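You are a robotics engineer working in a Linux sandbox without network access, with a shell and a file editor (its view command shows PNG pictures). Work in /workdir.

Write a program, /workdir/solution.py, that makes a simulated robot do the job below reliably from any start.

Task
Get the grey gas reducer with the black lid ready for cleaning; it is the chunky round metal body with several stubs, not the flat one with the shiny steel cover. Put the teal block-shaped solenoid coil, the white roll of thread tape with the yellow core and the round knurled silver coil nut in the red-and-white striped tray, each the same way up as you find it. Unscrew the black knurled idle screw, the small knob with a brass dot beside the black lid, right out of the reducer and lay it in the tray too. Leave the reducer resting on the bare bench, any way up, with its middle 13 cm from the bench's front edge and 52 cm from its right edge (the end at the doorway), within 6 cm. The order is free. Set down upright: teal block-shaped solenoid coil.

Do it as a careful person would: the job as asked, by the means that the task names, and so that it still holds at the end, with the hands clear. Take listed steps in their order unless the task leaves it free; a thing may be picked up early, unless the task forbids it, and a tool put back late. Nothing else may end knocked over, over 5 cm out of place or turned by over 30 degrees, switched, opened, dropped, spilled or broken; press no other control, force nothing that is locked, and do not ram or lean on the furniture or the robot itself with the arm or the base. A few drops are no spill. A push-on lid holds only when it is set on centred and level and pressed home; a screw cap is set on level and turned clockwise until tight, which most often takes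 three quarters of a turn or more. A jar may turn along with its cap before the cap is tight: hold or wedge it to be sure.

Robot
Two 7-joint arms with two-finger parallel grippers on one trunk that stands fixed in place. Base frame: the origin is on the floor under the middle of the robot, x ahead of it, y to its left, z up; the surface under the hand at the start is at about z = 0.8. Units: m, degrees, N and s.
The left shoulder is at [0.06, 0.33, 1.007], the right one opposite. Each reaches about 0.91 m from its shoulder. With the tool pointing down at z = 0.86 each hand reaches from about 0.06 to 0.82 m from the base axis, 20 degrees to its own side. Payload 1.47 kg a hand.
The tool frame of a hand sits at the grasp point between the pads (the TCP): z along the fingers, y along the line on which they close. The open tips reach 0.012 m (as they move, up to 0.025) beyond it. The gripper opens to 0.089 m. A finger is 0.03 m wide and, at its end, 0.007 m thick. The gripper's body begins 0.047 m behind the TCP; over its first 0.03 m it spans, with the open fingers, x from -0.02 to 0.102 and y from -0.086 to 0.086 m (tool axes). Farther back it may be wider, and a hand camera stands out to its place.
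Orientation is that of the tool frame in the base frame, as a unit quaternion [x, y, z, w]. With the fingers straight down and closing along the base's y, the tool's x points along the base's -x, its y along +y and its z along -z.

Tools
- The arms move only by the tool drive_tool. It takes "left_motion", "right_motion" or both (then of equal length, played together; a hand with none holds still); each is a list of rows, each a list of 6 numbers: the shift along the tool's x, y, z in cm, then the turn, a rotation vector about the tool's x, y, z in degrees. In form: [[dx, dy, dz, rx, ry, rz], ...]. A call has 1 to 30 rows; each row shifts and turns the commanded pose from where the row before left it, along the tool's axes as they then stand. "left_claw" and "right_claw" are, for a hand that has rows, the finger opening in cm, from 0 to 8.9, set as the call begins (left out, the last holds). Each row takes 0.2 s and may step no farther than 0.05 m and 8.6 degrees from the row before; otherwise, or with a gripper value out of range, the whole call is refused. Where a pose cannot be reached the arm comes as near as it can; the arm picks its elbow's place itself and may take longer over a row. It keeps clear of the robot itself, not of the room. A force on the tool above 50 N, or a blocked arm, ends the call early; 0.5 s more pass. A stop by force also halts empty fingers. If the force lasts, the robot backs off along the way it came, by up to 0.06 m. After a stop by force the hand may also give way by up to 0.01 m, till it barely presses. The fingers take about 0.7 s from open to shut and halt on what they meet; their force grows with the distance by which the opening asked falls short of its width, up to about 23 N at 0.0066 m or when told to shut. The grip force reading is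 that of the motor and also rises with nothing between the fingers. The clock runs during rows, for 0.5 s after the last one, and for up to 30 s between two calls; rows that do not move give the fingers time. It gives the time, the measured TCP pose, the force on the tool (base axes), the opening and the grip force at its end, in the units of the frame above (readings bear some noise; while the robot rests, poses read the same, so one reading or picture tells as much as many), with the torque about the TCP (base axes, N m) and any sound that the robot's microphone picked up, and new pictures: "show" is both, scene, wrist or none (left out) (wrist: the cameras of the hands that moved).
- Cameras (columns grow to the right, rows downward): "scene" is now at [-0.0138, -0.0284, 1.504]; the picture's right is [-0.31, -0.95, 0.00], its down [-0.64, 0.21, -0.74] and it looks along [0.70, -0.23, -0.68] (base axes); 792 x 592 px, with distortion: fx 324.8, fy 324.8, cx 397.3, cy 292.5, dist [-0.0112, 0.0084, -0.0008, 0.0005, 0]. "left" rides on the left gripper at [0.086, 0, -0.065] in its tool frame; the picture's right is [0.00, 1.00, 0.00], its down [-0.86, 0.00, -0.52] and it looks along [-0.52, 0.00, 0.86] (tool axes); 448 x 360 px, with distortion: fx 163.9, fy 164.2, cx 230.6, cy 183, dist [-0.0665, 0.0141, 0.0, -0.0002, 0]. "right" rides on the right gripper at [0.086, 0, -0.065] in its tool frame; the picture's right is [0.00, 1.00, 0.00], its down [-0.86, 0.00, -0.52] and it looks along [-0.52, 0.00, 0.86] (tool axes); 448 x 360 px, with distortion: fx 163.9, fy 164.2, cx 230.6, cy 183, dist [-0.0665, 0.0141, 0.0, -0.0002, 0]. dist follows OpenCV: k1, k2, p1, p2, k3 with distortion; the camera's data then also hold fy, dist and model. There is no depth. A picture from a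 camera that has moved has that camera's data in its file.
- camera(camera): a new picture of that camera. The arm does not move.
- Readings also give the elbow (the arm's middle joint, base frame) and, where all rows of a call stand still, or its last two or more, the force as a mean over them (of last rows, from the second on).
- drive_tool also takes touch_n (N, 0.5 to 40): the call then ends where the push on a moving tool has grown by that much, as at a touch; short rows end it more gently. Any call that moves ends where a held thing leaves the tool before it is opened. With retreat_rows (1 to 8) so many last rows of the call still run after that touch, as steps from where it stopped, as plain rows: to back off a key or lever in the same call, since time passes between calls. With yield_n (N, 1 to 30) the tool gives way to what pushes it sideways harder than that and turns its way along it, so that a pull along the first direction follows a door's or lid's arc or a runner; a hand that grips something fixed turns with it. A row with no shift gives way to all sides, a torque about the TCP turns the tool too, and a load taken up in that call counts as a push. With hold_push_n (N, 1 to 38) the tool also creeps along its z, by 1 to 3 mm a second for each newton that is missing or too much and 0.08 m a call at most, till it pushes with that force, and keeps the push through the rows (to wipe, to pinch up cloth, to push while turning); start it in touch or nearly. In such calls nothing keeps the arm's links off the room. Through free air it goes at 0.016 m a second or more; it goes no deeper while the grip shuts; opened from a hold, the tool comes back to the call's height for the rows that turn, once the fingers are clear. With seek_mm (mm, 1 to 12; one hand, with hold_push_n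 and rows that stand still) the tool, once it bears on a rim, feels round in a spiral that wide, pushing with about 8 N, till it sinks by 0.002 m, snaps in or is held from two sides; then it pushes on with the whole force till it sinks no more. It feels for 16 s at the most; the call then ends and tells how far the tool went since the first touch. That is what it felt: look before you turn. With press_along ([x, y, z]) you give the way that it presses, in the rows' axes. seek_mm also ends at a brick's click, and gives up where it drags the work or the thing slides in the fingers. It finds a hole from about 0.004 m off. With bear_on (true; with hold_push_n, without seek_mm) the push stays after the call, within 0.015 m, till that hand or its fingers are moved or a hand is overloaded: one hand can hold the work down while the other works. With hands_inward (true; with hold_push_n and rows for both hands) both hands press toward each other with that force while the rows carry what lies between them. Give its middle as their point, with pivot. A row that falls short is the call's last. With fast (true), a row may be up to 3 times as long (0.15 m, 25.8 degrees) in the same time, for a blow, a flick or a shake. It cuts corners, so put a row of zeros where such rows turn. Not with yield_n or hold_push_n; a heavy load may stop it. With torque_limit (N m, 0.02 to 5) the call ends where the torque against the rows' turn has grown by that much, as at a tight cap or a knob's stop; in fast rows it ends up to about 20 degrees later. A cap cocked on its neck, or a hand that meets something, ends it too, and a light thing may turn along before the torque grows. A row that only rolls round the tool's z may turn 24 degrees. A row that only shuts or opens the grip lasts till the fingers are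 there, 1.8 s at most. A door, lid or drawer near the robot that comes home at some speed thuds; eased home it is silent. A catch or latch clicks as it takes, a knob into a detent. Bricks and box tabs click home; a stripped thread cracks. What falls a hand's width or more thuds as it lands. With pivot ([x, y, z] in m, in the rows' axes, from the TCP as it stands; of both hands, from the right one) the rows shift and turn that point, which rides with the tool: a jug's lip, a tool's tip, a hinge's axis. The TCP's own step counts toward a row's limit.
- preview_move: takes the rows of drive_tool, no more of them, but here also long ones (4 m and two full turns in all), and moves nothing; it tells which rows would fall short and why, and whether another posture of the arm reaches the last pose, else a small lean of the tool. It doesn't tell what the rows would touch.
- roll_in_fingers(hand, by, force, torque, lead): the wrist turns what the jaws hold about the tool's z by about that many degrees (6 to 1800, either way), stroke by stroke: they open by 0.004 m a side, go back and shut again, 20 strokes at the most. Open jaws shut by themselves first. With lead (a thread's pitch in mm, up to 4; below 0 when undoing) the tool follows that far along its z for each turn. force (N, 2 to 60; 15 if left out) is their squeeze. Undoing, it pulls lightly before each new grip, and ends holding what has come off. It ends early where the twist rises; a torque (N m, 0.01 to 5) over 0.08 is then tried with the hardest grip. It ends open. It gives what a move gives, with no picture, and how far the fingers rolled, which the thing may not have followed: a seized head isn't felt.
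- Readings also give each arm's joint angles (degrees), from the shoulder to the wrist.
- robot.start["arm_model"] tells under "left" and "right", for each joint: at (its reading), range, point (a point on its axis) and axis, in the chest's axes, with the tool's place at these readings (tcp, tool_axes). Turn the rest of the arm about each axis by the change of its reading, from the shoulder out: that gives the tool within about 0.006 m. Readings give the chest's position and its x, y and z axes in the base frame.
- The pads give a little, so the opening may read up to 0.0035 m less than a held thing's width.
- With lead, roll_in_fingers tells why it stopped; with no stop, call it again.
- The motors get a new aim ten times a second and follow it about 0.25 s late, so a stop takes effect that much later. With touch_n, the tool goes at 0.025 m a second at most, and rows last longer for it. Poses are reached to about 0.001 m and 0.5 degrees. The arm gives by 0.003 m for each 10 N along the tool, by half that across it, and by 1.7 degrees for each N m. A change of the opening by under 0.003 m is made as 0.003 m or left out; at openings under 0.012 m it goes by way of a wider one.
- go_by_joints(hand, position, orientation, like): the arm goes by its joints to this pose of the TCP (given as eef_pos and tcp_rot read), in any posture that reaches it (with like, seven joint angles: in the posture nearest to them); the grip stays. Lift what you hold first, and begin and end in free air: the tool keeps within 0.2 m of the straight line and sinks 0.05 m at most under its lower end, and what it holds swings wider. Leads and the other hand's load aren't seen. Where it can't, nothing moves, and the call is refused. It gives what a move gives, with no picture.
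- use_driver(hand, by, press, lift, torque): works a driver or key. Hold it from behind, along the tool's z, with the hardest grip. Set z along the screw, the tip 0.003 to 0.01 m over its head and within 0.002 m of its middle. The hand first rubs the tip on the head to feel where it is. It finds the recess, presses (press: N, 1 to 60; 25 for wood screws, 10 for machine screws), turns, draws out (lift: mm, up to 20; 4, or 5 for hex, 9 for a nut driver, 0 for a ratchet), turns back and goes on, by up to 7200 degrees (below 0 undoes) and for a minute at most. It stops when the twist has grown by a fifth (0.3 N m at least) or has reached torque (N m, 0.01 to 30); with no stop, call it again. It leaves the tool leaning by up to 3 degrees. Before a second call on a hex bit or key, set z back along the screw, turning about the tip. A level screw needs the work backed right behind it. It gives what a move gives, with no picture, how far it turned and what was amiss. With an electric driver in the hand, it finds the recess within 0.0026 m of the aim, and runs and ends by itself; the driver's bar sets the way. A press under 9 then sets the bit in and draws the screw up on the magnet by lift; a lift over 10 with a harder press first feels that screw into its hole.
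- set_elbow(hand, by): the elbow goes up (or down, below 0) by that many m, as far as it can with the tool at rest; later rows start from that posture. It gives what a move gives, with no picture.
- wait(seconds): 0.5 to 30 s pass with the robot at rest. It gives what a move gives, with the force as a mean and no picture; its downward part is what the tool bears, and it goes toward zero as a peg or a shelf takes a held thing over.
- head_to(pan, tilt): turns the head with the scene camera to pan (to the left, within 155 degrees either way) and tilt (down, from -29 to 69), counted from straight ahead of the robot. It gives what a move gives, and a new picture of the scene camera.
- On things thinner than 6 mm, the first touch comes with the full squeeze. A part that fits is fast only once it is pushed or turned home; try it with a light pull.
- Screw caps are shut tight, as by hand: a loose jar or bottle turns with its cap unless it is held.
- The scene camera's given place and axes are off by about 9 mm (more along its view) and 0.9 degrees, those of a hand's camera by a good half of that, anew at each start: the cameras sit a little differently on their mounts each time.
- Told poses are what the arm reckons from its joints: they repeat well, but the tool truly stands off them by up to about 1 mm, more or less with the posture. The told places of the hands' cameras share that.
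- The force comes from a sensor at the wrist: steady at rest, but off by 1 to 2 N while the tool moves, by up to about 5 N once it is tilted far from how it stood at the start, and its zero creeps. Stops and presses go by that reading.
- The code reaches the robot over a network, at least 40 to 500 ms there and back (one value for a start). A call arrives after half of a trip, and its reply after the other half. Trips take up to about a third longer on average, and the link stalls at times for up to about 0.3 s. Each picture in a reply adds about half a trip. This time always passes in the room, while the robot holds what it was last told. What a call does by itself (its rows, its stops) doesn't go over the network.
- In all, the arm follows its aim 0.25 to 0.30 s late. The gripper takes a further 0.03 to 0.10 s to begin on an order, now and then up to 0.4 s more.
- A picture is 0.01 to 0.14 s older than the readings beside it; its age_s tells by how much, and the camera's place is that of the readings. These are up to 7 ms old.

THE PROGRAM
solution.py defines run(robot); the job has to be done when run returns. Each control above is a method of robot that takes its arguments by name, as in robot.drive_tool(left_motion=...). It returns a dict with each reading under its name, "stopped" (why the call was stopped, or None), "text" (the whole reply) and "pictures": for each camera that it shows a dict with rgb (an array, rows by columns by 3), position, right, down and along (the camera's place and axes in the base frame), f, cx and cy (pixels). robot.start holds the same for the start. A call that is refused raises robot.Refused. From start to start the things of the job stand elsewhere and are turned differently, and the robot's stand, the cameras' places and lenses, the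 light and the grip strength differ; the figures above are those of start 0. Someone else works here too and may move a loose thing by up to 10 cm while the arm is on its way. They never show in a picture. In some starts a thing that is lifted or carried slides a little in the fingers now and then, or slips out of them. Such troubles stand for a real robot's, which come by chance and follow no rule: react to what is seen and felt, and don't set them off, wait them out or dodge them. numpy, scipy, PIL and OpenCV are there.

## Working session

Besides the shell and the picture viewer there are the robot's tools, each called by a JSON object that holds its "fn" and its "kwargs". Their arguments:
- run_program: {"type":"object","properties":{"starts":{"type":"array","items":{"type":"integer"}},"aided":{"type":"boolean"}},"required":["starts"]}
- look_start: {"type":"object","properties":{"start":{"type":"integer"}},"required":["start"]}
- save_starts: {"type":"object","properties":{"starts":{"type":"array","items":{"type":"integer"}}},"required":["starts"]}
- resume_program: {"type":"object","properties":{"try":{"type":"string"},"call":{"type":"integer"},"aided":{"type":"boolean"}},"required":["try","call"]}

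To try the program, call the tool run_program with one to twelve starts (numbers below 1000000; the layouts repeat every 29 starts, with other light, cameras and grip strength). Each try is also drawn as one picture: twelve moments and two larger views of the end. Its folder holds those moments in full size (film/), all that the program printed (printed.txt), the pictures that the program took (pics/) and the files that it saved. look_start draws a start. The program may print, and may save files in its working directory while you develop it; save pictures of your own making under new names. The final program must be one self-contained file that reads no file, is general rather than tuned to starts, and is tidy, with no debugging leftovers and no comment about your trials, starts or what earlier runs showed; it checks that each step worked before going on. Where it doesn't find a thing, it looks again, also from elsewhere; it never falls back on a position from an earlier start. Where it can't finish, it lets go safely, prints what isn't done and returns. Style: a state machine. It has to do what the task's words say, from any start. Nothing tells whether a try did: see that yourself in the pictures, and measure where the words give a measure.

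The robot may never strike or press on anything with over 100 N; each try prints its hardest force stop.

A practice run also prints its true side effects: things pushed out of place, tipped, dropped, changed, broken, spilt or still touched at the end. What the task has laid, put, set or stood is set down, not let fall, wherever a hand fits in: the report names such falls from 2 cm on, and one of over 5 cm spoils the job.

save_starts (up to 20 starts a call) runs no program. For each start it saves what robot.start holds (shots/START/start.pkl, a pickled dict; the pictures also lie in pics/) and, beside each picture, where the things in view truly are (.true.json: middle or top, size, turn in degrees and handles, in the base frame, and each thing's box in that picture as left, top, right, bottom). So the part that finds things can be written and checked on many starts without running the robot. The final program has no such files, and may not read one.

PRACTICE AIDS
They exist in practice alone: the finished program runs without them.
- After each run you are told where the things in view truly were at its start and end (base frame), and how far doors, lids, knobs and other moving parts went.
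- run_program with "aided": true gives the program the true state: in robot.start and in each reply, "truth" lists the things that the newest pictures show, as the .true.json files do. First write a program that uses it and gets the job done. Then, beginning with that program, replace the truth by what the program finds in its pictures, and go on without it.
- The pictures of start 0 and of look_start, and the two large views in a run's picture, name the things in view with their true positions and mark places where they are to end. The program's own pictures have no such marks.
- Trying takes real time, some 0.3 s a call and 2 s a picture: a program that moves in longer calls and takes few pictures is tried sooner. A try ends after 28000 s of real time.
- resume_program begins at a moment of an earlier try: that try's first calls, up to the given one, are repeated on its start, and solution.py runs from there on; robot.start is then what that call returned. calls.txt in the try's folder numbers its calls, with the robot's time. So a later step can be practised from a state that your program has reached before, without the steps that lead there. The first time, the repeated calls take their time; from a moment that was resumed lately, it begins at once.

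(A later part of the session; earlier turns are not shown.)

```bash
cd /workdir && sed -n 1,420p solution.py
```

```text
"""Gets the gas reducer ready for cleaning: small parts and idle screw into the tray, reducer to its place."""
import itertools
from collections import Counter, namedtuple
from enum import Enum, auto

import cv2
import numpy as np
from scipy import ndimage
from scipy.optimize import least_squares
from scipy.spatial import cKDTree
from scipy.spatial.transform import Rotation

BENCH_Z = 0.8
MAT_Z = BENCH_Z + 0.005
GOAL_FROM_CORNER = np.array([0.13, 0.52, 0.0])  # from the front edge, from the right edge
X, Y, Z = np.eye(3)
STILL = [0.0] * 6

Pose = namedtuple("Pose", "p R")


class Setback(Exception):
    """A step did not come out as planned."""


class NoWay(Setback):
    """No move was found that gets a hand to its aim; nothing has moved."""


# ---------------------------------------------------------------- geometry

def unit(v):
    v = np.asarray(v, float)
    return v / np.linalg.norm(v, axis=-1, keepdims=True)


def wrap(angle, period=360.0):
    return (angle + period / 2) % period - period / 2


def level(azimuth):
    """The level unit vector that points to this azimuth."""
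    return np.array([np.cos(np.radians(azimuth)), np.sin(np.radians(azimuth)), 0.0])


def azimuth_of(v):
    return float(np.degrees(np.arctan2(v[1], v[0])))


def turn_about(axis, angle):
    x, y, z = axis
    k = np.array([[0, -z, y], [z, 0, -x], [-y, x, 0]])
    a = np.radians(angle)
    return np.eye(3) + np.sin(a) * k + (1 - np.cos(a)) * k @ k


def rz(angle):
    return turn_about(Z, angle)


def rotation_vector(R):
    return Rotation.from_matrix(R).as_rotvec(degrees=True)


def frame(z, x):
    z = unit(z)
    x = unit(x - z * (z @ x))
    return np.column_stack([x, np.cross(z, x), z])


def downward(heading, tilt=0.0):
    """Fingers down, hand camera toward heading; a tilt lifts the camera and points the fingers that way."""
    t = np.radians(tilt)
    return frame(np.sin(t) * level(heading) - np.cos(t) * Z, level(heading))


def swing(z):
    """The shortest rotation that takes straight down to z."""
    axis = np.cross(-Z, z)
    if np.linalg.norm(axis) < 1e-6:
        return np.eye(3)
    return turn_about(unit(axis), np.degrees(np.arccos(np.clip(-z[2], -1, 1))))


def heading_of(R):
    return azimuth_of(swing(R[:, 2]).T @ R[:, 0])


def tilt_of(R):
    return float(np.degrees(np.arccos(np.clip(R[2, 2], -1, 1))))


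def placed(points, pose):
    return points @ pose.R.T + pose.p


def compose(base, pose):
    return Pose(placed(pose.p, base), base.R @ pose.R)


def inverted(pose):
    return Pose(-pose.R.T @ pose.p, pose.R.T)


def relative(pose, base):
    return compose(inverted(base), pose)


def shifted(pose, by):
    return Pose(pose.p + by, pose.R)


def at_height(pose, z):
    return Pose(np.append(pose.p[:2], z), pose.R)


def backed(pose, distance):
    return shifted(pose, -distance * pose.R[:, 2])


def gap(a, b):
    """Distance and angle between two poses."""
    return np.linalg.norm(a.p - b.p), np.linalg.norm(rotation_vector(a.R.T @ b.R))


def between(a, b, step, turn, yaw=None):
    """Poses on the straight way from a to b; yaw is the change of heading, by default the shortest."""
    start = heading_of(a.R)
    if yaw is None:
        yaw = wrap(heading_of(b.R) - start)
    lean = np.degrees(np.arccos(np.clip(a.R[:, 2] @ b.R[:, 2], -1, 1)))
    count = int(np.ceil(max(np.linalg.norm(b.p - a.p) / step, (abs(yaw) + 1.3 * lean) / turn, 1)))
    return [Pose(a.p + (b.p - a.p) * t,
                 swing(unit(a.R[:, 2] * (1 - t) + b.R[:, 2] * t)) @ downward(start + yaw * t))
            for t in np.arange(1, count + 1) / count]


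# ---------------------------------------------------------------- the things

# A thing's frame has its origin in its middle; the screw's lies in its knob and the tray's in its foot. The x axis
# runs along the tray, toward the coil's terminals and toward the screw's tip.
# A part's step is the angle between the ways in which it can be gripped, its slot the place in the tray meant for it.
Part = namedtuple("Part", "width height step slot")
PARTS = {"tape": Part(0.055, 0.016, 15, (0.002, 0.0)),
         "coil": Part(0.036, 0.039, 90, (-0.050, 0.0)),
         "nut": Part(0.020, 0.013, 15, (0.058, 0.022)),
         "screw": Part(0.0186, 0.0186, 90, (0.054, -0.020))}
ROUND_PARTS, ANY_WAY_UP = ("tape", "nut"), ("screw",)
KNOB_HALF, SCREW_TIP, THREAD_LENGTH, STROKE_LEAD = 0.007, 0.025, 0.011, 0.001 / 6
TRAY_FLOOR, TRAY_RIM = 0.002, 0.021
TRAY_INSIDE, TRAY_OUTSIDE = np.array([0.085, 0.044]), np.array([0.096, 0.056])  # half lengths

# The reducer has its z along the stubs and the screw, and its lid facing -y. It rests on the rim of its drum and
# two rear pins, which gives it this stance on a level top.
REDUCER_STANCE = Pose(0.052 * Z, turn_about(X, -61))
KNOB_TOP = np.array([0.0718, -0.0342, 0.0645])
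DRUM_GRIP, DRUM_WIDTH = np.array([0.004, -0.026, 0.025]), 0.075
# Its cylinders in mm: the axis, the other two coordinates of the axis, the two ends, the radius.
REDUCER_CYLINDERS = [
    ("y", (3.5, -20.5), -48, 2, 69), ("y", (3.5, -20.5), 2, 6, 72), ("y", (3.5, -20.5), -58, -48, 66),
    ("y", (71.8, 18.5), -59, 4, 13.7), ("y", (71.8, 18.5), -63.5, -59, 7),
    ("z", (71.8, -34.2), 18, 64.5, 10), ("z", (3.5, -23), 45, 66, 12.5),
    ("z", (40.5, -23), 30, 53, 14), ("z", (40.5, -23), 53, 93, 7.8),
    ("z", (-33.5, -23), 30, 53, 14), ("z", (-33.5, -23), 53, 93, 7.8),
    ("z", (-70, -26), 0, 55, 13), ("z", (-70, -26), 55, 94, 6),
    ("y", (32.3, 10.5), 6, 30, 8), ("y", (32.3, 10.5), 30, 63.5, 4),
    ("y", (-25, 10), 6, 30, 10), ("y", (-25, 10), 30, 62, 4),
] + [("y", 73.3 * level(bolt)[:2] + (3.5, -20.5), -55, 6, 5) for bolt in range(0, 360, 60)]


def cylinder_surface(radius, low, high, spacing=0.003):
    """Points on a cylinder round the z axis."""
    rings = [(radius, z) for z in np.linspace(low, high, int((high - low) / spacing) + 2)]
    rings += itertools.product(np.linspace(0, radius, int(radius / spacing) + 2)[:-1], (low, high))
    return np.array([r * level(azimuth) + z * Z for r, z in rings
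                     for azimuth in np.linspace(0, 360, int(2 * np.pi * r / spacing) + 1, endpoint=False)])


def box_surface(low, high, spacing=0.003):
    axes = [np.linspace(a, b, int((b - a) / spacing) + 2) for a, b in zip(low, high)]
    grid = np.stack(np.meshgrid(*axes), -1).reshape(-1, 3)
    return grid[(np.isclose(grid, low) | np.isclose(grid, high)).any(1)]


def reducer_surface():
    points = []
    for axis, (a, b), low, high, radius in REDUCER_CYLINDERS:
        shell = cylinder_surface(radius, low, high, 4.0) + [a, b, 0]
        points.append(shell[:, [0, 2, 1]] if axis == "y" else shell)
    return np.vstack(points) / 1000


def tray_surface():
    (a, b), (c, d) = TRAY_INSIDE, TRAY_OUTSIDE
    walls = [box_surface((a, -d, 0.0), (c, d, TRAY_RIM)), box_surface((-c, b, 0.0), (c, d, TRAY_RIM))]
    return np.vstack(walls + [wall * [-1, -1, 1] for wall in walls])


SURFACES = {
    "tape": cylinder_surface(0.0275, -0.008, 0.008),
    "nut": cylinder_surface(0.0105, -0.0065, 0.0065),
    "coil": np.vstack([box_surface((-0.020, -0.018, -0.0195), (0.020, 0.018, 0.0195)),
                       box_surface((0.020, -0.011, 0.007), (0.031, 0.011, 0.011))]),
    "screw": np.vstack([cylinder_surface(0.0093, -0.007, 0.007), cylinder_surface(0.0035, 0.007, 0.025)])[:, ::-1],
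    "tray": tray_surface(),
    "reducer": reducer_surface(),
}
TAPE_SHAFT = cylinder_surface(0.030, TRAY_FLOOR, 0.04) + (*PARTS["tape"].slot, 0)  # its way down into the tray
# What the hands keep away from, as seen from the bench's corner: the clutter at its back and the door post.
SURROUNDINGS = np.vstack([box_surface((0.66, 0.0, 0.0), (0.661, 1.0, 0.5), 0.02),
                          box_surface((0.45, -0.1, 0.0), (0.66, 0.0, 0.6), 0.02)])


def foot_of(name, pose):
    """The height of a thing's lowest point."""
    return placed(SURFACES[name], pose)[:, 2].min()


def standing(name, R, point):
    """The pose of a thing that is turned by R and has its foot on the level of this point, its middle above it."""
    return Pose(point - foot_of(name, Pose(np.zeros(3), R)) * Z, R)


def as_spheres(points, every=3):
    return np.column_stack([points[::every], np.zeros(len(points[::every]))])


class Obstacles:
    """The surfaces of known things and further points, for keeping clear of them."""

    def __init__(self, poses, points=()):
        surfaces = [placed(SURFACES[name], pose) for name, pose in poses.items()]
        self.tree = cKDTree(np.vstack([*surfaces, *points, np.zeros(3)]))

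    def clearance(self, spheres, poses):
        """The least distance of the spheres (x, y, z, radius) from any thing, over these poses."""
        centres = np.stack([placed(spheres[:, :3], pose) for pose in poses])
        return float((np.minimum(self.tree.query(centres, distance_upper_bound=0.1)[0], 0.1) - spheres[:, 3]).min())


# ---------------------------------------------------------------- the arms

CAMERA_PLACE = np.array([0.086, 0.0, -0.065])
CAMERA_AXIS = unit([-0.518, 0.0, 0.855])
PAST_THE_LOAD = unit([-0.27, 0.0, 0.96])  # a line of sight that a held part does not block
WIDE_OPEN = 0.089


def fingertip(opening):
    """How far the tips reach beyond the TCP: the fingers swing forward as they shut."""
    return np.sqrt(0.055 ** 2 - (opening / 2 - 0.009) ** 2) - 0.030


def hand_shape(opening):
    """Fingers, links, body, camera, the box on the back and wrist as spheres (x, y, z, radius) in the tool frame."""
    half, tip = min(opening, WIDE_OPEN) / 2, fingertip(min(opening, WIDE_OPEN))
    spheres = [(x, side * (half + r), z, r) for x in (-0.011, 0.0, 0.011) for side in (-1, 1)
               for z, r in ((tip - 0.004, 0.004), (tip - 0.014, 0.005), (tip - 0.026, 0.007), (tip - 0.040, 0.009))]
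    spheres += [(0.0, side * (half + y), tip - back, 0.011) for side in (-1, 1)
                for y, back in ((0.007, 0.057), (0.024, 0.069))]
    spheres += [(0.0, y, -0.067, 0.020) for y in np.linspace(-1, 1, 7) * (half + 0.026)]
    spheres += [(x, y, -0.062, 0.015) for x in (0.035, 0.06, 0.087) for y in (-0.012, 0.012)]
    spheres += [(0.095, 0.0, -0.088, 0.021), (0.062, 0.0, -0.111, 0.014)]
    spheres += [(x, y, -0.087, 0.012) for x in (-0.032, 0.032) for y in np.linspace(-0.05, 0.05, 6)]
    spheres += [(-0.048, y, z, 0.015) for y in (-0.007, 0.007) for z in (-0.096, -0.115)]
    spheres += [(0.0, y, -0.125, 0.045) for y in (-0.025, 0.025)]
    spheres += [(0.0, 0.0, z, 0.048) for z in (-0.17, -0.21, -0.25)]
    return np.array(spheres)


def looking_at(target, eye, heading, sight=CAMERA_AXIS):
    """The tool pose whose camera is at eye and has the target on this line of sight."""
    R = frame(np.asarray(target) - eye, level(heading)) @ frame(sight, level(0)).T
    return Pose(np.asarray(eye) - R @ CAMERA_PLACE, R)


class Link:
    """The robot together with its newest readings."""

    def __init__(self, robot):
        self.robot = robot
        self.reading = robot.start

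    def call(self, control, **arguments):
        try:
            self.reading = getattr(self.robot, control)(**arguments)
        except self.robot.Refused as refusal:
            raise Setback(f"{control} was refused: {refusal}") from refusal
        return self.reading

    @property
    def has_dropped(self):
        return "left the tool" in (self.reading.get("stopped") or "")


class Arm:
    """One arm: its kinematics, its moves and its camera."""

    def __init__(self, link, name):
        self.link, self.name = link, name
        self.side = 1 if name == "left" else -1
        start = link.robot.start
        model = start["arm_model"][name]
        axes, chest = np.array(start["chest axes"]).T, np.array(start["chest position"])
        self.zero = np.array(model["at"], float)
        self.limits = np.array(model["range"], float)
        self.points = np.array(model["point"]) @ axes.T + chest
        self.axes = unit(np.array(model["axis"]) @ axes.T)
        self.tool = Pose(axes @ model["tcp"] + chest, axes @ np.array(model["tool_axes"]).T)
        self.shoulder = self.points[0]
        self.ready = Pose(self.shoulder + 0.45 * level(-25 * self.side) + 0.06 * Z, downward(-25 * self.side))
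        self.rest = Pose(self.shoulder + 0.45 * level(35 * self.side) + 0.09 * Z, downward(35 * self.side))
        self.camera_error = None

    # readings

    def read(self, key):
        return np.array(self.link.reading[f"{self.name}_{key}"], float)

    @property
    def pose(self):
        return Pose(self.read("eef_pos"), Rotation.from_quat(self.read("tcp_rot")).as_matrix())

    @property
    def joints(self):
        return self.read("joint angles")

    @property
    def opening(self):
        return float(self.read("opening"))

    @property
    def force(self):
        return self.read("mean force" if f"{self.name}_mean force" in self.link.reading else "force")

    def look(self, load=None):
        """A new picture of the hand's camera; load is the surface of a held thing, in the tool frame."""
        picture = self.link.robot.camera(camera=self.name)["pictures"][self.name]
        pieces = hand_outline(self.opening) + ([] if load is None else [load])
        return View(picture, [placed(piece, self.pose) for piece in pieces], self.camera_error)

    # kinematics

    def forward(self, joints):
        R, shift, points, axes = np.eye(3), np.zeros(3), [], []
        for axis, point, angle in zip(self.axes, self.points, joints - self.zero):
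            points.append(R @ point + shift)
            axes.append(R @ axis)
            turn = turn_about(axis, angle)
            shift = shift + R @ (point - turn @ point)
            R = R @ turn
        return Pose(R @ self.tool.p + shift, R @ self.tool.R), np.array(points), np.array(axes)

    def inverse(self, pose, joints, rounds=30):
        """Joint angles near the given ones that reach the pose clear of all limits, or None."""
        low, high = self.limits[:, 0] + 5, self.limits[:, 1] - 5
        low[3], high[3] = 33, 168  # the elbow neither stretched nor folded shut
        for _ in range(rounds):
            now, points, axes = self.forward(joints)
            error = np.concatenate([pose.p - now.p, 0.25 * np.radians(rotation_vector(pose.R @ now.R.T))])
            if np.linalg.norm(error) < 5e-4:
                return joints
            jacobian = np.vstack([np.cross(axes, now.p - points).T, 0.25 * axes.T])
            for _ in range(3):
                step = np.degrees(jacobian.T @ np.linalg.solve(jacobian @ jacobian.T + 2e-4 * np.eye(6), error))
                blocked = ((joints <= low) & (step < 0)) | ((joints >= high) & (step > 0))
                if not blocked.any():
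                    break
                jacobian[:, blocked] = 0
            joints = np.clip(joints + step * min(1, 20 / max(abs(step).max(), 1e-9)), low, high)
        return None

    def bearing(self, pose):
        """The azimuth of the wrist as seen from the shoulder."""
        return azimuth_of(backed(pose, 0.25).p - self.shoulder)

    def posture(self, pose, needed=False):
        """An elbow-up posture for the pose, or None. The wrist bends upward only for a pose that is needed."""
        bearing = self.bearing(pose)
        roll = np.clip(wrap(8 + self.side * (heading_of(pose.R) - bearing)), -160, 160)
        joints = self.inverse(pose, np.array([-self.side * bearing, 20, 0, 105, 0, 60, roll]))
        return None if joints is None or joints[5] < (-70 if needed else -20) or abs(joints[2]) > 100 else joints

    def winding(self, pose, joints):
        """The heading of the pose, counted on through full turns as the last joint is."""
        expected = self.bearing(pose) + self.side * (joints[6] - 8)
        return expected + wrap(heading_of(pose.R) - expected)

    def follows(self, poses, joints):
        """The posture after following these poses from the given one, or None if one is out of reach."""
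        for pose in poses:
            if joints is not None:
                joints = self.inverse(pose, joints, rounds=15)
        return joints

    # moves

    def rows(self, rows, opening=None, **options):
        """Plays rows; returns why they were stopped, or None."""
        options[f"{self.name}_motion"] = rows
        if opening is not None:
            options[f"{self.name}_claw"] = round(100 * min(opening, WIDE_OPEN), 2)
        return self.link.call("drive_tool", **options)["stopped"]

    def play(self, poses, opening=None, **options):
        """Goes through the poses, one a row; returns why it was stopped, or None."""
        (p, R), rows = self.pose, []
        for pose in poses:
            shift = np.round(100 * R.T @ (pose.p - p), 2)
            turn = np.round(rotation_vector(R.T @ pose.R), 2)
            rows.append([*shift.tolist(), *turn.tolist()])
            p, R = p + R @ shift / 100, R @ Rotation.from_rotvec(turn, degrees=True).as_matrix()
        for first in range(0, len(rows), 30):
            stopped = self.rows(rows[first:first + 30], opening, **options)
            if stopped:
                return stopped
        return None

    def go(self, goal, step=0.04, turn=7.0, yaw=None, opening=None):
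        """A straight move through free air."""
```

{"fn": "run_program", "kwargs": {"starts": [134,135,136,137,138,139,140,141,142,143,144,145]}}

```text
start 134: the program ran to its end; ended at 798 s after 376 calls; force stops 0; side effects: none; picture: runs/065_start134/film.png
truly, at the start (base frame, m): teal solenoid coil middle [0.545, -0.052, 0.825], turned -125.0 degrees; striped card tray top [0.36, -0.12, 0.802], turned -90.0 degrees; thread tape spool middle [0.529, 0.044, 0.813], turned -4.0 degrees; knurled coil nut middle [0.605, -0.11, 0.811], turned -90.0 degrees; black-lidded gas reducer middle [0.683, 0.032, 0.857], turned 168.0 degrees; bench front strip top [0.36, 0.23, 0.8], turned -90.0 degrees; striped card tray middle [0.36, -0.12, 0.81], turned -90.0 degrees; hex key middle [0.525, -0.181, 0.807], turned -88.0 degrees; black knurled idle screw middle [0.607, 0.019, 0.912], turned 168.0 degrees; green screwdriver middle [0.562, -0.266, 0.817], turned -107.0 degrees; 19 mm spanner middle [0.655, -0.238, 0.809], turned -87.0 degrees
truly, at the end (base frame, m): teal solenoid coil middle [0.362, -0.172, 0.824], turned -88.0 degrees; striped card tray top [0.36, -0.12, 0.802], turned -90.0 degrees; thread tape spool middle [0.363, -0.119, 0.812], turned 8.0 degrees; knurled coil nut middle [0.348, -0.062, 0.81], turned -91.0 degrees; black-lidded gas reducer middle [0.36, 0.12, 0.852], turned -177.0 degrees; bench front strip top [0.36, 0.23, 0.8], turned -90.0 degrees; cotton waste wad middle [0.572, 0.708, 0.82]; floral cloth middle [0.668, 0.378, 0.804], its own corners [[0.484, 0.584, 0.801], [0.499, 0.17, 0.801], [0.843, 0.17, 0.801], [0.827, 0.594, 0.801]], 84% lying open; probe rod middle [0.734, 0.725, 0.806], slid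 to -0.0 (shut -0.085, open 0.0)
truly, parts that move: probe rod slides from -85 (shut) to 0 (open) mm: -0 at the start, -0 to -0 on the way, -0 at the end; pliers jaw turns from 0 (shut) to 32 (open) degrees: 0 at the start, 0 to 0 on the way, 0 at the end

start 135: the program ran to its end; ended at 634 s after 338 calls; force stops 0; side effects: none; picture: runs/065_start135/film.png
truly, at the start (base frame, m): teal solenoid coil middle [0.595, -0.052, 0.825], turned -125.0 degrees; striped card tray top [0.41, -0.12, 0.802], turned -90.0 degrees; thread tape spool middle [0.569, 0.07, 0.813], turned -73.0 degrees; knurled coil nut middle [0.655, -0.11, 0.811], turned -90.0 degrees; black-lidded gas reducer middle [0.733, 0.032, 0.857], turned 168.0 degrees; bench front strip top [0.41, 0.23, 0.8], turned -90.0 degrees; striped card tray middle [0.41, -0.12, 0.81], turned -90.0 degrees; black knurled idle screw middle [0.657, 0.019, 0.912], turned 168.0 degrees; hex key middle [0.575, -0.181, 0.807], turned -88.0 degrees; green screwdriver middle [0.612, -0.266, 0.817], turned -107.0 degrees
truly, at the end (base frame, m): teal solenoid coil middle [0.413, -0.169, 0.824], turned 180.0 degrees; striped card tray top [0.41, -0.12, 0.802], turned -90.0 degrees; thread tape spool middle [0.413, -0.119, 0.812], turned -48.0 degrees; knurled coil nut middle [0.398, -0.063, 0.81], turned -104.0 degrees; black-lidded gas reducer middle [0.413, 0.12, 0.852], turned -177.0 degrees; bench front strip top [0.41, 0.23, 0.8], turned -90.0 degrees; cotton waste wad middle [0.622, 0.708, 0.82]
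truly, parts that move: pliers jaw turns from 0 (shut) to 32 (open) degrees: 0 at the start, 0 to 0 on the way, 0 at the end

start 136: the program ran to its end; ended at 637 s after 339 calls; force stops 0; side effects: none; picture: runs/065_start136/film.png
truly, at the start (base frame, m): teal solenoid coil middle [0.595, -0.002, 0.825], turned -125.0 degrees; striped card tray top [0.41, -0.07, 0.802], turned -90.0 degrees; thread tape spool middle [0.579, 0.087, 0.813], turned 108.0 degrees; knurled coil nut middle [0.655, -0.06, 0.811], turned -90.0 degrees; black-lidded gas reducer middle [0.733, 0.082, 0.857], turned 168.0 degrees; bench front strip top [0.41, 0.28, 0.8], turned -90.0 degrees; striped card tray middle [0.41, -0.07, 0.81], turned -90.0 degrees; black knurled idle screw middle [0.657, 0.069, 0.912], turned 168.0 degrees; hex key middle [0.575, -0.131, 0.807], turned -88.0 degrees; green screwdriver middle [0.612, -0.216, 0.817], turned -107.0 degrees
truly, at the end (base frame, m): teal solenoid coil middle [0.412, -0.114, 0.824], turned -180.0 degrees; striped card tray top [0.41, -0.07, 0.802], turned -90.0 degrees; thread tape spool middle [0.413, -0.067, 0.812], turned 108.0 degrees; knurled coil nut middle [0.398, -0.009, 0.81], turned -90.0 degrees; black-lidded gas reducer middle [0.411, 0.174, 0.852], turned -177.0 degrees; bench front strip top [0.41, 0.28, 0.8], turned -90.0 degrees; cotton waste wad middle [0.622, 0.758, 0.82]; floral cloth middle [0.718, 0.428, 0.804], its own corners [[0.534, 0.634, 0.801], [0.549, 0.22, 0.801], [0.893, 0.22, 0.801], [0.877, 0.644, 0.801]], 84% lying open
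truly, parts that move: pliers jaw turns from 0 (shut) to 32 (open) degrees: 0 at the start, 0 to 0 on the way, 0 at the end

start 137: the program ran to its end; ended at 641 s after 342 calls; force stops 0; side effects: none; picture: runs/065_start137/film.png
truly, at the start (base frame, m): teal solenoid coil middle [0.545, -0.052, 0.825], turned -125.0 degrees; striped card tray top [0.36, -0.12, 0.802], turned -90.0 degrees; thread tape spool middle [0.521, 0.037, 0.813], turned 155.0 degrees; knurled coil nut middle [0.605, -0.11, 0.811], turned -90.0 degrees; black-lidded gas reducer middle [0.683, 0.032, 0.857], turned 168.0 degrees; bench front strip top [0.36, 0.23, 0.8], turned -90.0 degrees; black knurled idle screw middle [0.607, 0.019, 0.912], turned 168.0 degrees; striped card tray middle [0.36, -0.12, 0.81], turned -90.0 degrees; hex key middle [0.525, -0.181, 0.807], turned -88.0 degrees; green screwdriver middle [0.562, -0.266, 0.817], turned -107.0 degrees
truly, at the end (base frame, m): teal solenoid coil middle [0.363, -0.165, 0.824], turned 180.0 degrees; striped card tray top [0.36, -0.12, 0.802], turned -90.0 degrees; thread tape spool middle [0.363, -0.117, 0.812], turned 165.0 degrees; knurled coil nut middle [0.349, -0.061, 0.81], turned -105.0 degrees; black-lidded gas reducer middle [0.359, 0.121, 0.852], turned -177.0 degrees; bench front strip top [0.36, 0.23, 0.8], turned -90.0 degrees; cotton waste wad middle [0.572, 0.708, 0.82]; floral cloth middle [0.668, 0.378, 0.804], its own corners [[0.484, 0.584, 0.801], [0.499, 0.17, 0.801], [0.843, 0.17, 0.801], [0.827, 0.594, 0.801]], 84% lying open; probe rod middle [0.734, 0.725, 0.806], slid to -0.0 (shut -0.085, open 0.0)
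truly, parts that move: probe rod slides from -85 (shut) to 0 (open) mm: -0 at the start, -0 to -0 on the way, -0 at the end; pliers jaw turns from 0 (shut) to 32 (open) degrees: 0 at the start, 0 to 0 on the way, 0 at the end

start 138: the program ran to its end; ended at 714 s after 338 calls; force stops 0; side effects: none; picture: runs/065_start138/film.png
truly, at the start (base frame, m): teal solenoid coil middle [0.595, -0.102, 0.825], turned -125.0 degrees; striped card tray top [0.41, -0.17, 0.802], turned -90.0 degrees; thread tape spool middle [0.575, -0.031, 0.813], turned 177.0 degrees; knurled coil nut middle [0.655, -0.16, 0.811], turned -90.0 degrees; black-lidded gas reducer middle [0.733, -0.018, 0.857], turned 168.0 degrees; bench front strip top [0.41, 0.18, 0.8], turned -90.0 degrees; striped card tray middle [0.41, -0.17, 0.81], turned -90.0 degrees; hex key middle [0.575, -0.231, 0.807], turned -88.0 degrees; green screwdriver middle [0.612, -0.316, 0.817], turned -107.0 degrees; black knurled idle screw middle [0.657, -0.031, 0.912], turned 168.0 degrees; 19 mm spanner middle [0.705, -0.288, 0.809], turned -87.0 degrees
truly, at the end (base frame, m): teal solenoid coil middle [0.412, -0.214, 0.824], turned 180.0 degrees; striped card tray top [0.41, -0.17, 0.802], turned -90.0 degrees; thread tape spool middle [0.413, -0.167, 0.812], turned -167.0 degrees; knurled coil nut middle [0.398, -0.111, 0.81], turned -91.0 degrees; black-lidded gas reducer middle [0.414, 0.069, 0.852], turned -178.0 degrees; bench front strip top [0.41, 0.18, 0.8], turned -90.0 degrees; cotton waste wad middle [0.622, 0.658, 0.82]
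truly, parts that move: pliers jaw turns from 0 (shut) to 32 (open) degrees: 0 at the start, 0 to 0 on the way, 0 at the end

start 139: the program ran to its end; ended at 702 s after 343 calls; force stops 0; side effects: none; picture: runs/065_start139/film.png
truly, at the start (base frame, m): teal solenoid coil middle [0.595, -0.002, 0.825], turned -125.0 degrees; striped card tray top [0.41, -0.07, 0.802], turned -90.0 degrees; thread tape spool middle [0.568, 0.103, 0.813], turned 108.0 degrees; knurled coil nut middle [0.655, -0.06, 0.811], turned -90.0 degrees; black-lidded gas reducer middle [0.733, 0.083, 0.857], turned 168.0 degrees; bench front strip top [0.41, 0.28, 0.8], turned -90.0 degrees; striped card tray middle [0.41, -0.07, 0.81], turned -90.0 degrees; hex key middle [0.575, -0.131, 0.807], turned -88.0 degrees; black knurled idle screw middle [0.657, 0.07, 0.912], turned 168.0 degrees; green screwdriver middle [0.612, -0.216, 0.817], turned -107.0 degrees; 19 mm spanner middle [0.705, -0.187, 0.809], turned -87.0 degrees
truly, at the end (base frame, m): teal solenoid coil middle [0.413, -0.115, 0.824], turned -180.0 degrees; striped card tray top [0.41, -0.07, 0.802], turned -90.0 degrees; thread tape spool middle [0.413, -0.068, 0.812], turned 124.0 degrees; knurled coil nut middle [0.399, -0.015, 0.81], turned -89.0 degrees; black-lidded gas reducer middle [0.413, 0.172, 0.852], turned -176.0 degrees; bench front strip top [0.41, 0.28, 0.8], turned -90.0 degrees; cotton waste wad middle [0.622, 0.758, 0.82]; floral cloth middle [0.718, 0.428, 0.804], its own corners [[0.534, 0.634, 0.801], [0.549, 0.22, 0.801], [0.893, 0.22, 0.801], [0.877, 0.644, 0.801]], 84% lying open
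truly, parts that move: pliers jaw turns from 0 (shut) to 32 (open) degrees: 0 at the start, 0 to 0 on the way, 0 at the end

start 140: the program ran to its end; ended at 669 s after 344 calls; force stops 0; side effects: none; picture: runs/065_start140/film.png
truly, at the start (base frame, m): teal solenoid coil middle [0.595, -0.052, 0.825], turned -125.0 degrees; striped card tray top [0.41, -0.12, 0.802], turned -90.0 degrees; thread tape spool middle [0.579, 0.042, 0.813], turned -177.0 degrees; knurled coil nut middle [0.655, -0.11, 0.811], turned -90.0 degrees; black-lidded gas reducer middle [0.733, 0.032, 0.857], turned 168.0 degrees; bench front strip top [0.41, 0.23, 0.8], turned -90.0 degrees; striped card tray middle [0.41, -0.12, 0.81], turned -90.0 degrees; black knurled idle screw middle [0.657, 0.019, 0.912], turned 168.0 degrees; hex key middle [0.575, -0.181, 0.807], turned -88.0 degrees
truly, at the end (base frame, m): teal solenoid coil middle [0.411, -0.166, 0.824], turned 180.0 degrees; striped card tray top [0.41, -0.12, 0.802], turned -90.0 degrees; thread tape spool middle [0.412, -0.118, 0.812], turned -175.0 degrees; knurled coil nut middle [0.397, -0.061, 0.81], turned -90.0 degrees; black-lidded gas reducer middle [0.408, 0.121, 0.852], turned -176.0 degrees; bench front strip top [0.41, 0.23, 0.8], turned -90.0 degrees; cotton waste wad middle [0.622, 0.708, 0.82]
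truly, parts that move: pliers jaw turns from 0 (shut) to 32 (open) degrees: 0 at the start, 0 to 0 on the way, 0 at the end

start 141: the program ran to its end; ended at 759 s after 385 calls; force stops 0; side effects: none; picture: runs/065_start141/film.png
truly, at the start (base frame, m): teal solenoid coil middle [0.595, -0.002, 0.825], turned -125.0 degrees; striped card tray top [0.41, -0.07, 0.802], turned -90.0 degrees; thread tape spool middle [0.571, 0.171, 0.813], turned 116.0 degrees; knurled coil nut middle [0.655, -0.06, 0.811], turned -90.0 degrees; black-lidded gas reducer middle [0.733, 0.082, 0.857], turned 168.0 degrees; bench front strip top [0.41, 0.28, 0.8], turned -90.0 degrees; striped card tray middle [0.41, -0.07, 0.81], turned -90.0 degrees; hex key middle [0.575, -0.131, 0.807], turned -88.0 degrees; black knurled idle screw middle [0.657, 0.069, 0.912], turned 168.0 degrees; green screwdriver middle [0.612, -0.216, 0.817], turned -107.0 degrees
truly, at the end (base frame, m): teal solenoid coil middle [0.413, -0.119, 0.824], turned 180.0 degrees; striped card tray top [0.41, -0.07, 0.802], turned -90.0 degrees; thread tape spool middle [0.413, -0.067, 0.812], turned 134.0 degrees; knurled coil nut middle [0.398, -0.011, 0.81], turned -104.0 degrees; black-lidded gas reducer middle [0.412, 0.171, 0.852], turned -177.0 degrees; bench front strip top [0.41, 0.28, 0.8], turned -90.0 degrees; cotton waste wad middle [0.622, 0.758, 0.82]; floral cloth middle [0.718, 0.428, 0.804], its own corners [[0.534, 0.634, 0.801], [0.549, 0.22, 0.801], [0.893, 0.22, 0.801], [0.877, 0.644, 0.801]], 84% lying open
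truly, parts that move: pliers jaw turns from 0 (shut) to 32 (open) degrees: 0 at the start, 0 to 0 on the way, 0 at the end

start 142: the program ran to its end; ended at 821 s after 348 calls; force stops 0; side effects: none; picture: runs/065_start142/film.png
truly, at the start (base frame, m): teal solenoid coil middle [0.645, -0.002, 0.825], turned -125.0 degrees; striped card tray top [0.46, -0.07, 0.802], turned -90.0 degrees; thread tape spool middle [0.626, 0.142, 0.813], turned 171.0 degrees; knurled coil nut middle [0.705, -0.06, 0.811], turned -90.0 degrees; black-lidded gas reducer middle [0.783, 0.083, 0.857], turned 168.0 degrees; bench front strip top [0.46, 0.28, 0.8], turned -90.0 degrees; striped card tray middle [0.46, -0.07, 0.81], turned -90.0 degrees; black knurled idle screw middle [0.707, 0.07, 0.912], turned 168.0 degrees
truly, at the end (base frame, m): teal solenoid coil middle [0.462, -0.12, 0.824], turned -180.0 degrees; striped card tray top [0.46, -0.07, 0.802], turned -90.0 degrees; thread tape spool middle [0.462, -0.07, 0.812], turned -53.0 degrees; knurled coil nut middle [0.447, -0.015, 0.81], turned -91.0 degrees; black-lidded gas reducer middle [0.463, 0.171, 0.852], turned -177.0 degrees; bench front strip top [0.46, 0.28, 0.8], turned -90.0 degrees; cotton waste wad middle [0.672, 0.758, 0.82]
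truly, parts that move: pliers jaw turns from 0 (shut) to 32 (open) degrees: 0 at the start, 0 to 0 on the way, 0 at the end

start 143: the program ran to its end; ended at 778 s after 409 calls; force stops 0; side effects: none; picture: runs/065_start143/film.png
truly, at the start (base frame, m): teal solenoid coil middle [0.595, -0.052, 0.825], turned -125.0 degrees; striped card tray top [0.41, -0.12, 0.802], turned -90.0 degrees; thread tape spool middle [0.569, 0.125, 0.813], turned 106.0 degrees; knurled coil nut middle [0.655, -0.11, 0.811], turned -90.0 degrees; black-lidded gas reducer middle [0.733, 0.032, 0.857], turned 168.0 degrees; bench front strip top [0.41, 0.23, 0.8], turned -90.0 degrees; black knurled idle screw middle [0.657, 0.019, 0.912], turned 168.0 degrees; striped card tray middle [0.41, -0.12, 0.81], turned -90.0 degrees; hex key middle [0.575, -0.181, 0.807], turned -88.0 degrees
truly, at the end (base frame, m): teal solenoid coil middle [0.413, -0.17, 0.824], turned -180.0 degrees; striped card tray top [0.41, -0.12, 0.802], turned -90.0 degrees; thread tape spool middle [0.413, -0.118, 0.812], turned 104.0 degrees; knurled coil nut middle [0.399, -0.063, 0.81], turned -151.0 degrees; black-lidded gas reducer middle [0.431, 0.114, 0.852], turned 170.0 degrees; bench front strip top [0.41, 0.23, 0.8], turned -90.0 degrees; cotton waste wad middle [0.622, 0.708, 0.82]
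truly, parts that move: pliers jaw turns from 0 (shut) to 32 (open) degrees: 0 at the start, 0 to 0 on the way, 0 at the end

start 144: the program ran to its end; ended at 756 s after 342 calls; force stops 0; side effects: none; picture: runs/065_start144/film.png
truly, at the start (base frame, m): teal solenoid coil middle [0.595, -0.052, 0.825], turned -125.0 degrees; striped card tray top [0.41, -0.12, 0.802], turned -90.0 degrees; thread tape spool middle [0.582, 0.117, 0.813], turned -180.0 degrees; knurled coil nut middle [0.655, -0.11, 0.811], turned -90.0 degrees; black-lidded gas reducer middle [0.733, 0.032, 0.857], turned 168.0 degrees; bench front strip top [0.41, 0.23, 0.8], turned -90.0 degrees; black knurled idle screw middle [0.657, 0.019, 0.912], turned 168.0 degrees; striped card tray middle [0.41, -0.12, 0.81], turned -90.0 degrees; hex key middle [0.575, -0.181, 0.807], turned -88.0 degrees; green screwdriver middle [0.612, -0.266, 0.817], turned -107.0 degrees
truly, at the end (base frame, m): teal solenoid coil middle [0.412, -0.17, 0.824], turned 180.0 degrees; striped card tray top [0.41, -0.12, 0.802], turned -90.0 degrees; thread tape spool middle [0.412, -0.118, 0.812], turned -161.0 degrees; knurled coil nut middle [0.399, -0.066, 0.81], turned -90.0 degrees; black-lidded gas reducer middle [0.421, 0.118, 0.852], turned 174.0 degrees; bench front strip top [0.41, 0.23, 0.8], turned -90.0 degrees; cotton waste wad middle [0.622, 0.708, 0.82]
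truly, parts that move: pliers jaw turns from 0 (shut) to 32 (open) degrees: 0 at the start, 0 to 0 on the way, 0 at the end

start 145: the program ran to its end; ended at 719 s after 340 calls; force stops 0; side effects: none; picture: runs/065_start145/film.png
truly, at the start (base frame, m): teal solenoid coil middle [0.595, -0.002, 0.825], turned -125.0 degrees; striped card tray top [0.41, -0.07, 0.802], turned -90.0 degrees; thread tape spool middle [0.575, 0.105, 0.813], turned -152.0 degrees; knurled coil nut middle [0.655, -0.06, 0.811], turned -90.0 degrees; black-lidded gas reducer middle [0.733, 0.082, 0.857], turned 168.0 degrees; bench front strip top [0.41, 0.28, 0.8], turned -90.0 degrees; black knurled idle screw middle [0.657, 0.069, 0.912], turned 168.0 degrees; striped card tray middle [0.41, -0.07, 0.81], turned -90.0 degrees; hex key middle [0.575, -0.131, 0.807], turned -88.0 degrees; green screwdriver middle [0.612, -0.216, 0.817], turned -107.0 degrees
truly, at the end (base frame, m): teal solenoid coil middle [0.412, -0.114, 0.824], turned 179.0 degrees; striped card tray top [0.41, -0.07, 0.802], turned -90.0 degrees; thread tape spool middle [0.413, -0.068, 0.812], turned -141.0 degrees; knurled coil nut middle [0.399, -0.011, 0.81], turned -90.0 degrees; black-lidded gas reducer middle [0.411, 0.173, 0.852], turned -177.0 degrees; bench front strip top [0.41, 0.28, 0.8], turned -90.0 degrees; cotton waste wad middle [0.622, 0.758, 0.82]; floral cloth middle [0.718, 0.428, 0.804], its own corners [[0.534, 0.634, 0.801], [0.549, 0.22, 0.801], [0.893, 0.22, 0.801], [0.877, 0.644, 0.801]], 84% lying open
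truly, parts that move: pliers jaw turns from 0 (shut) to 32 (open) degrees: 0 at the start, 0 to 0 on the way, 0 at the end
```

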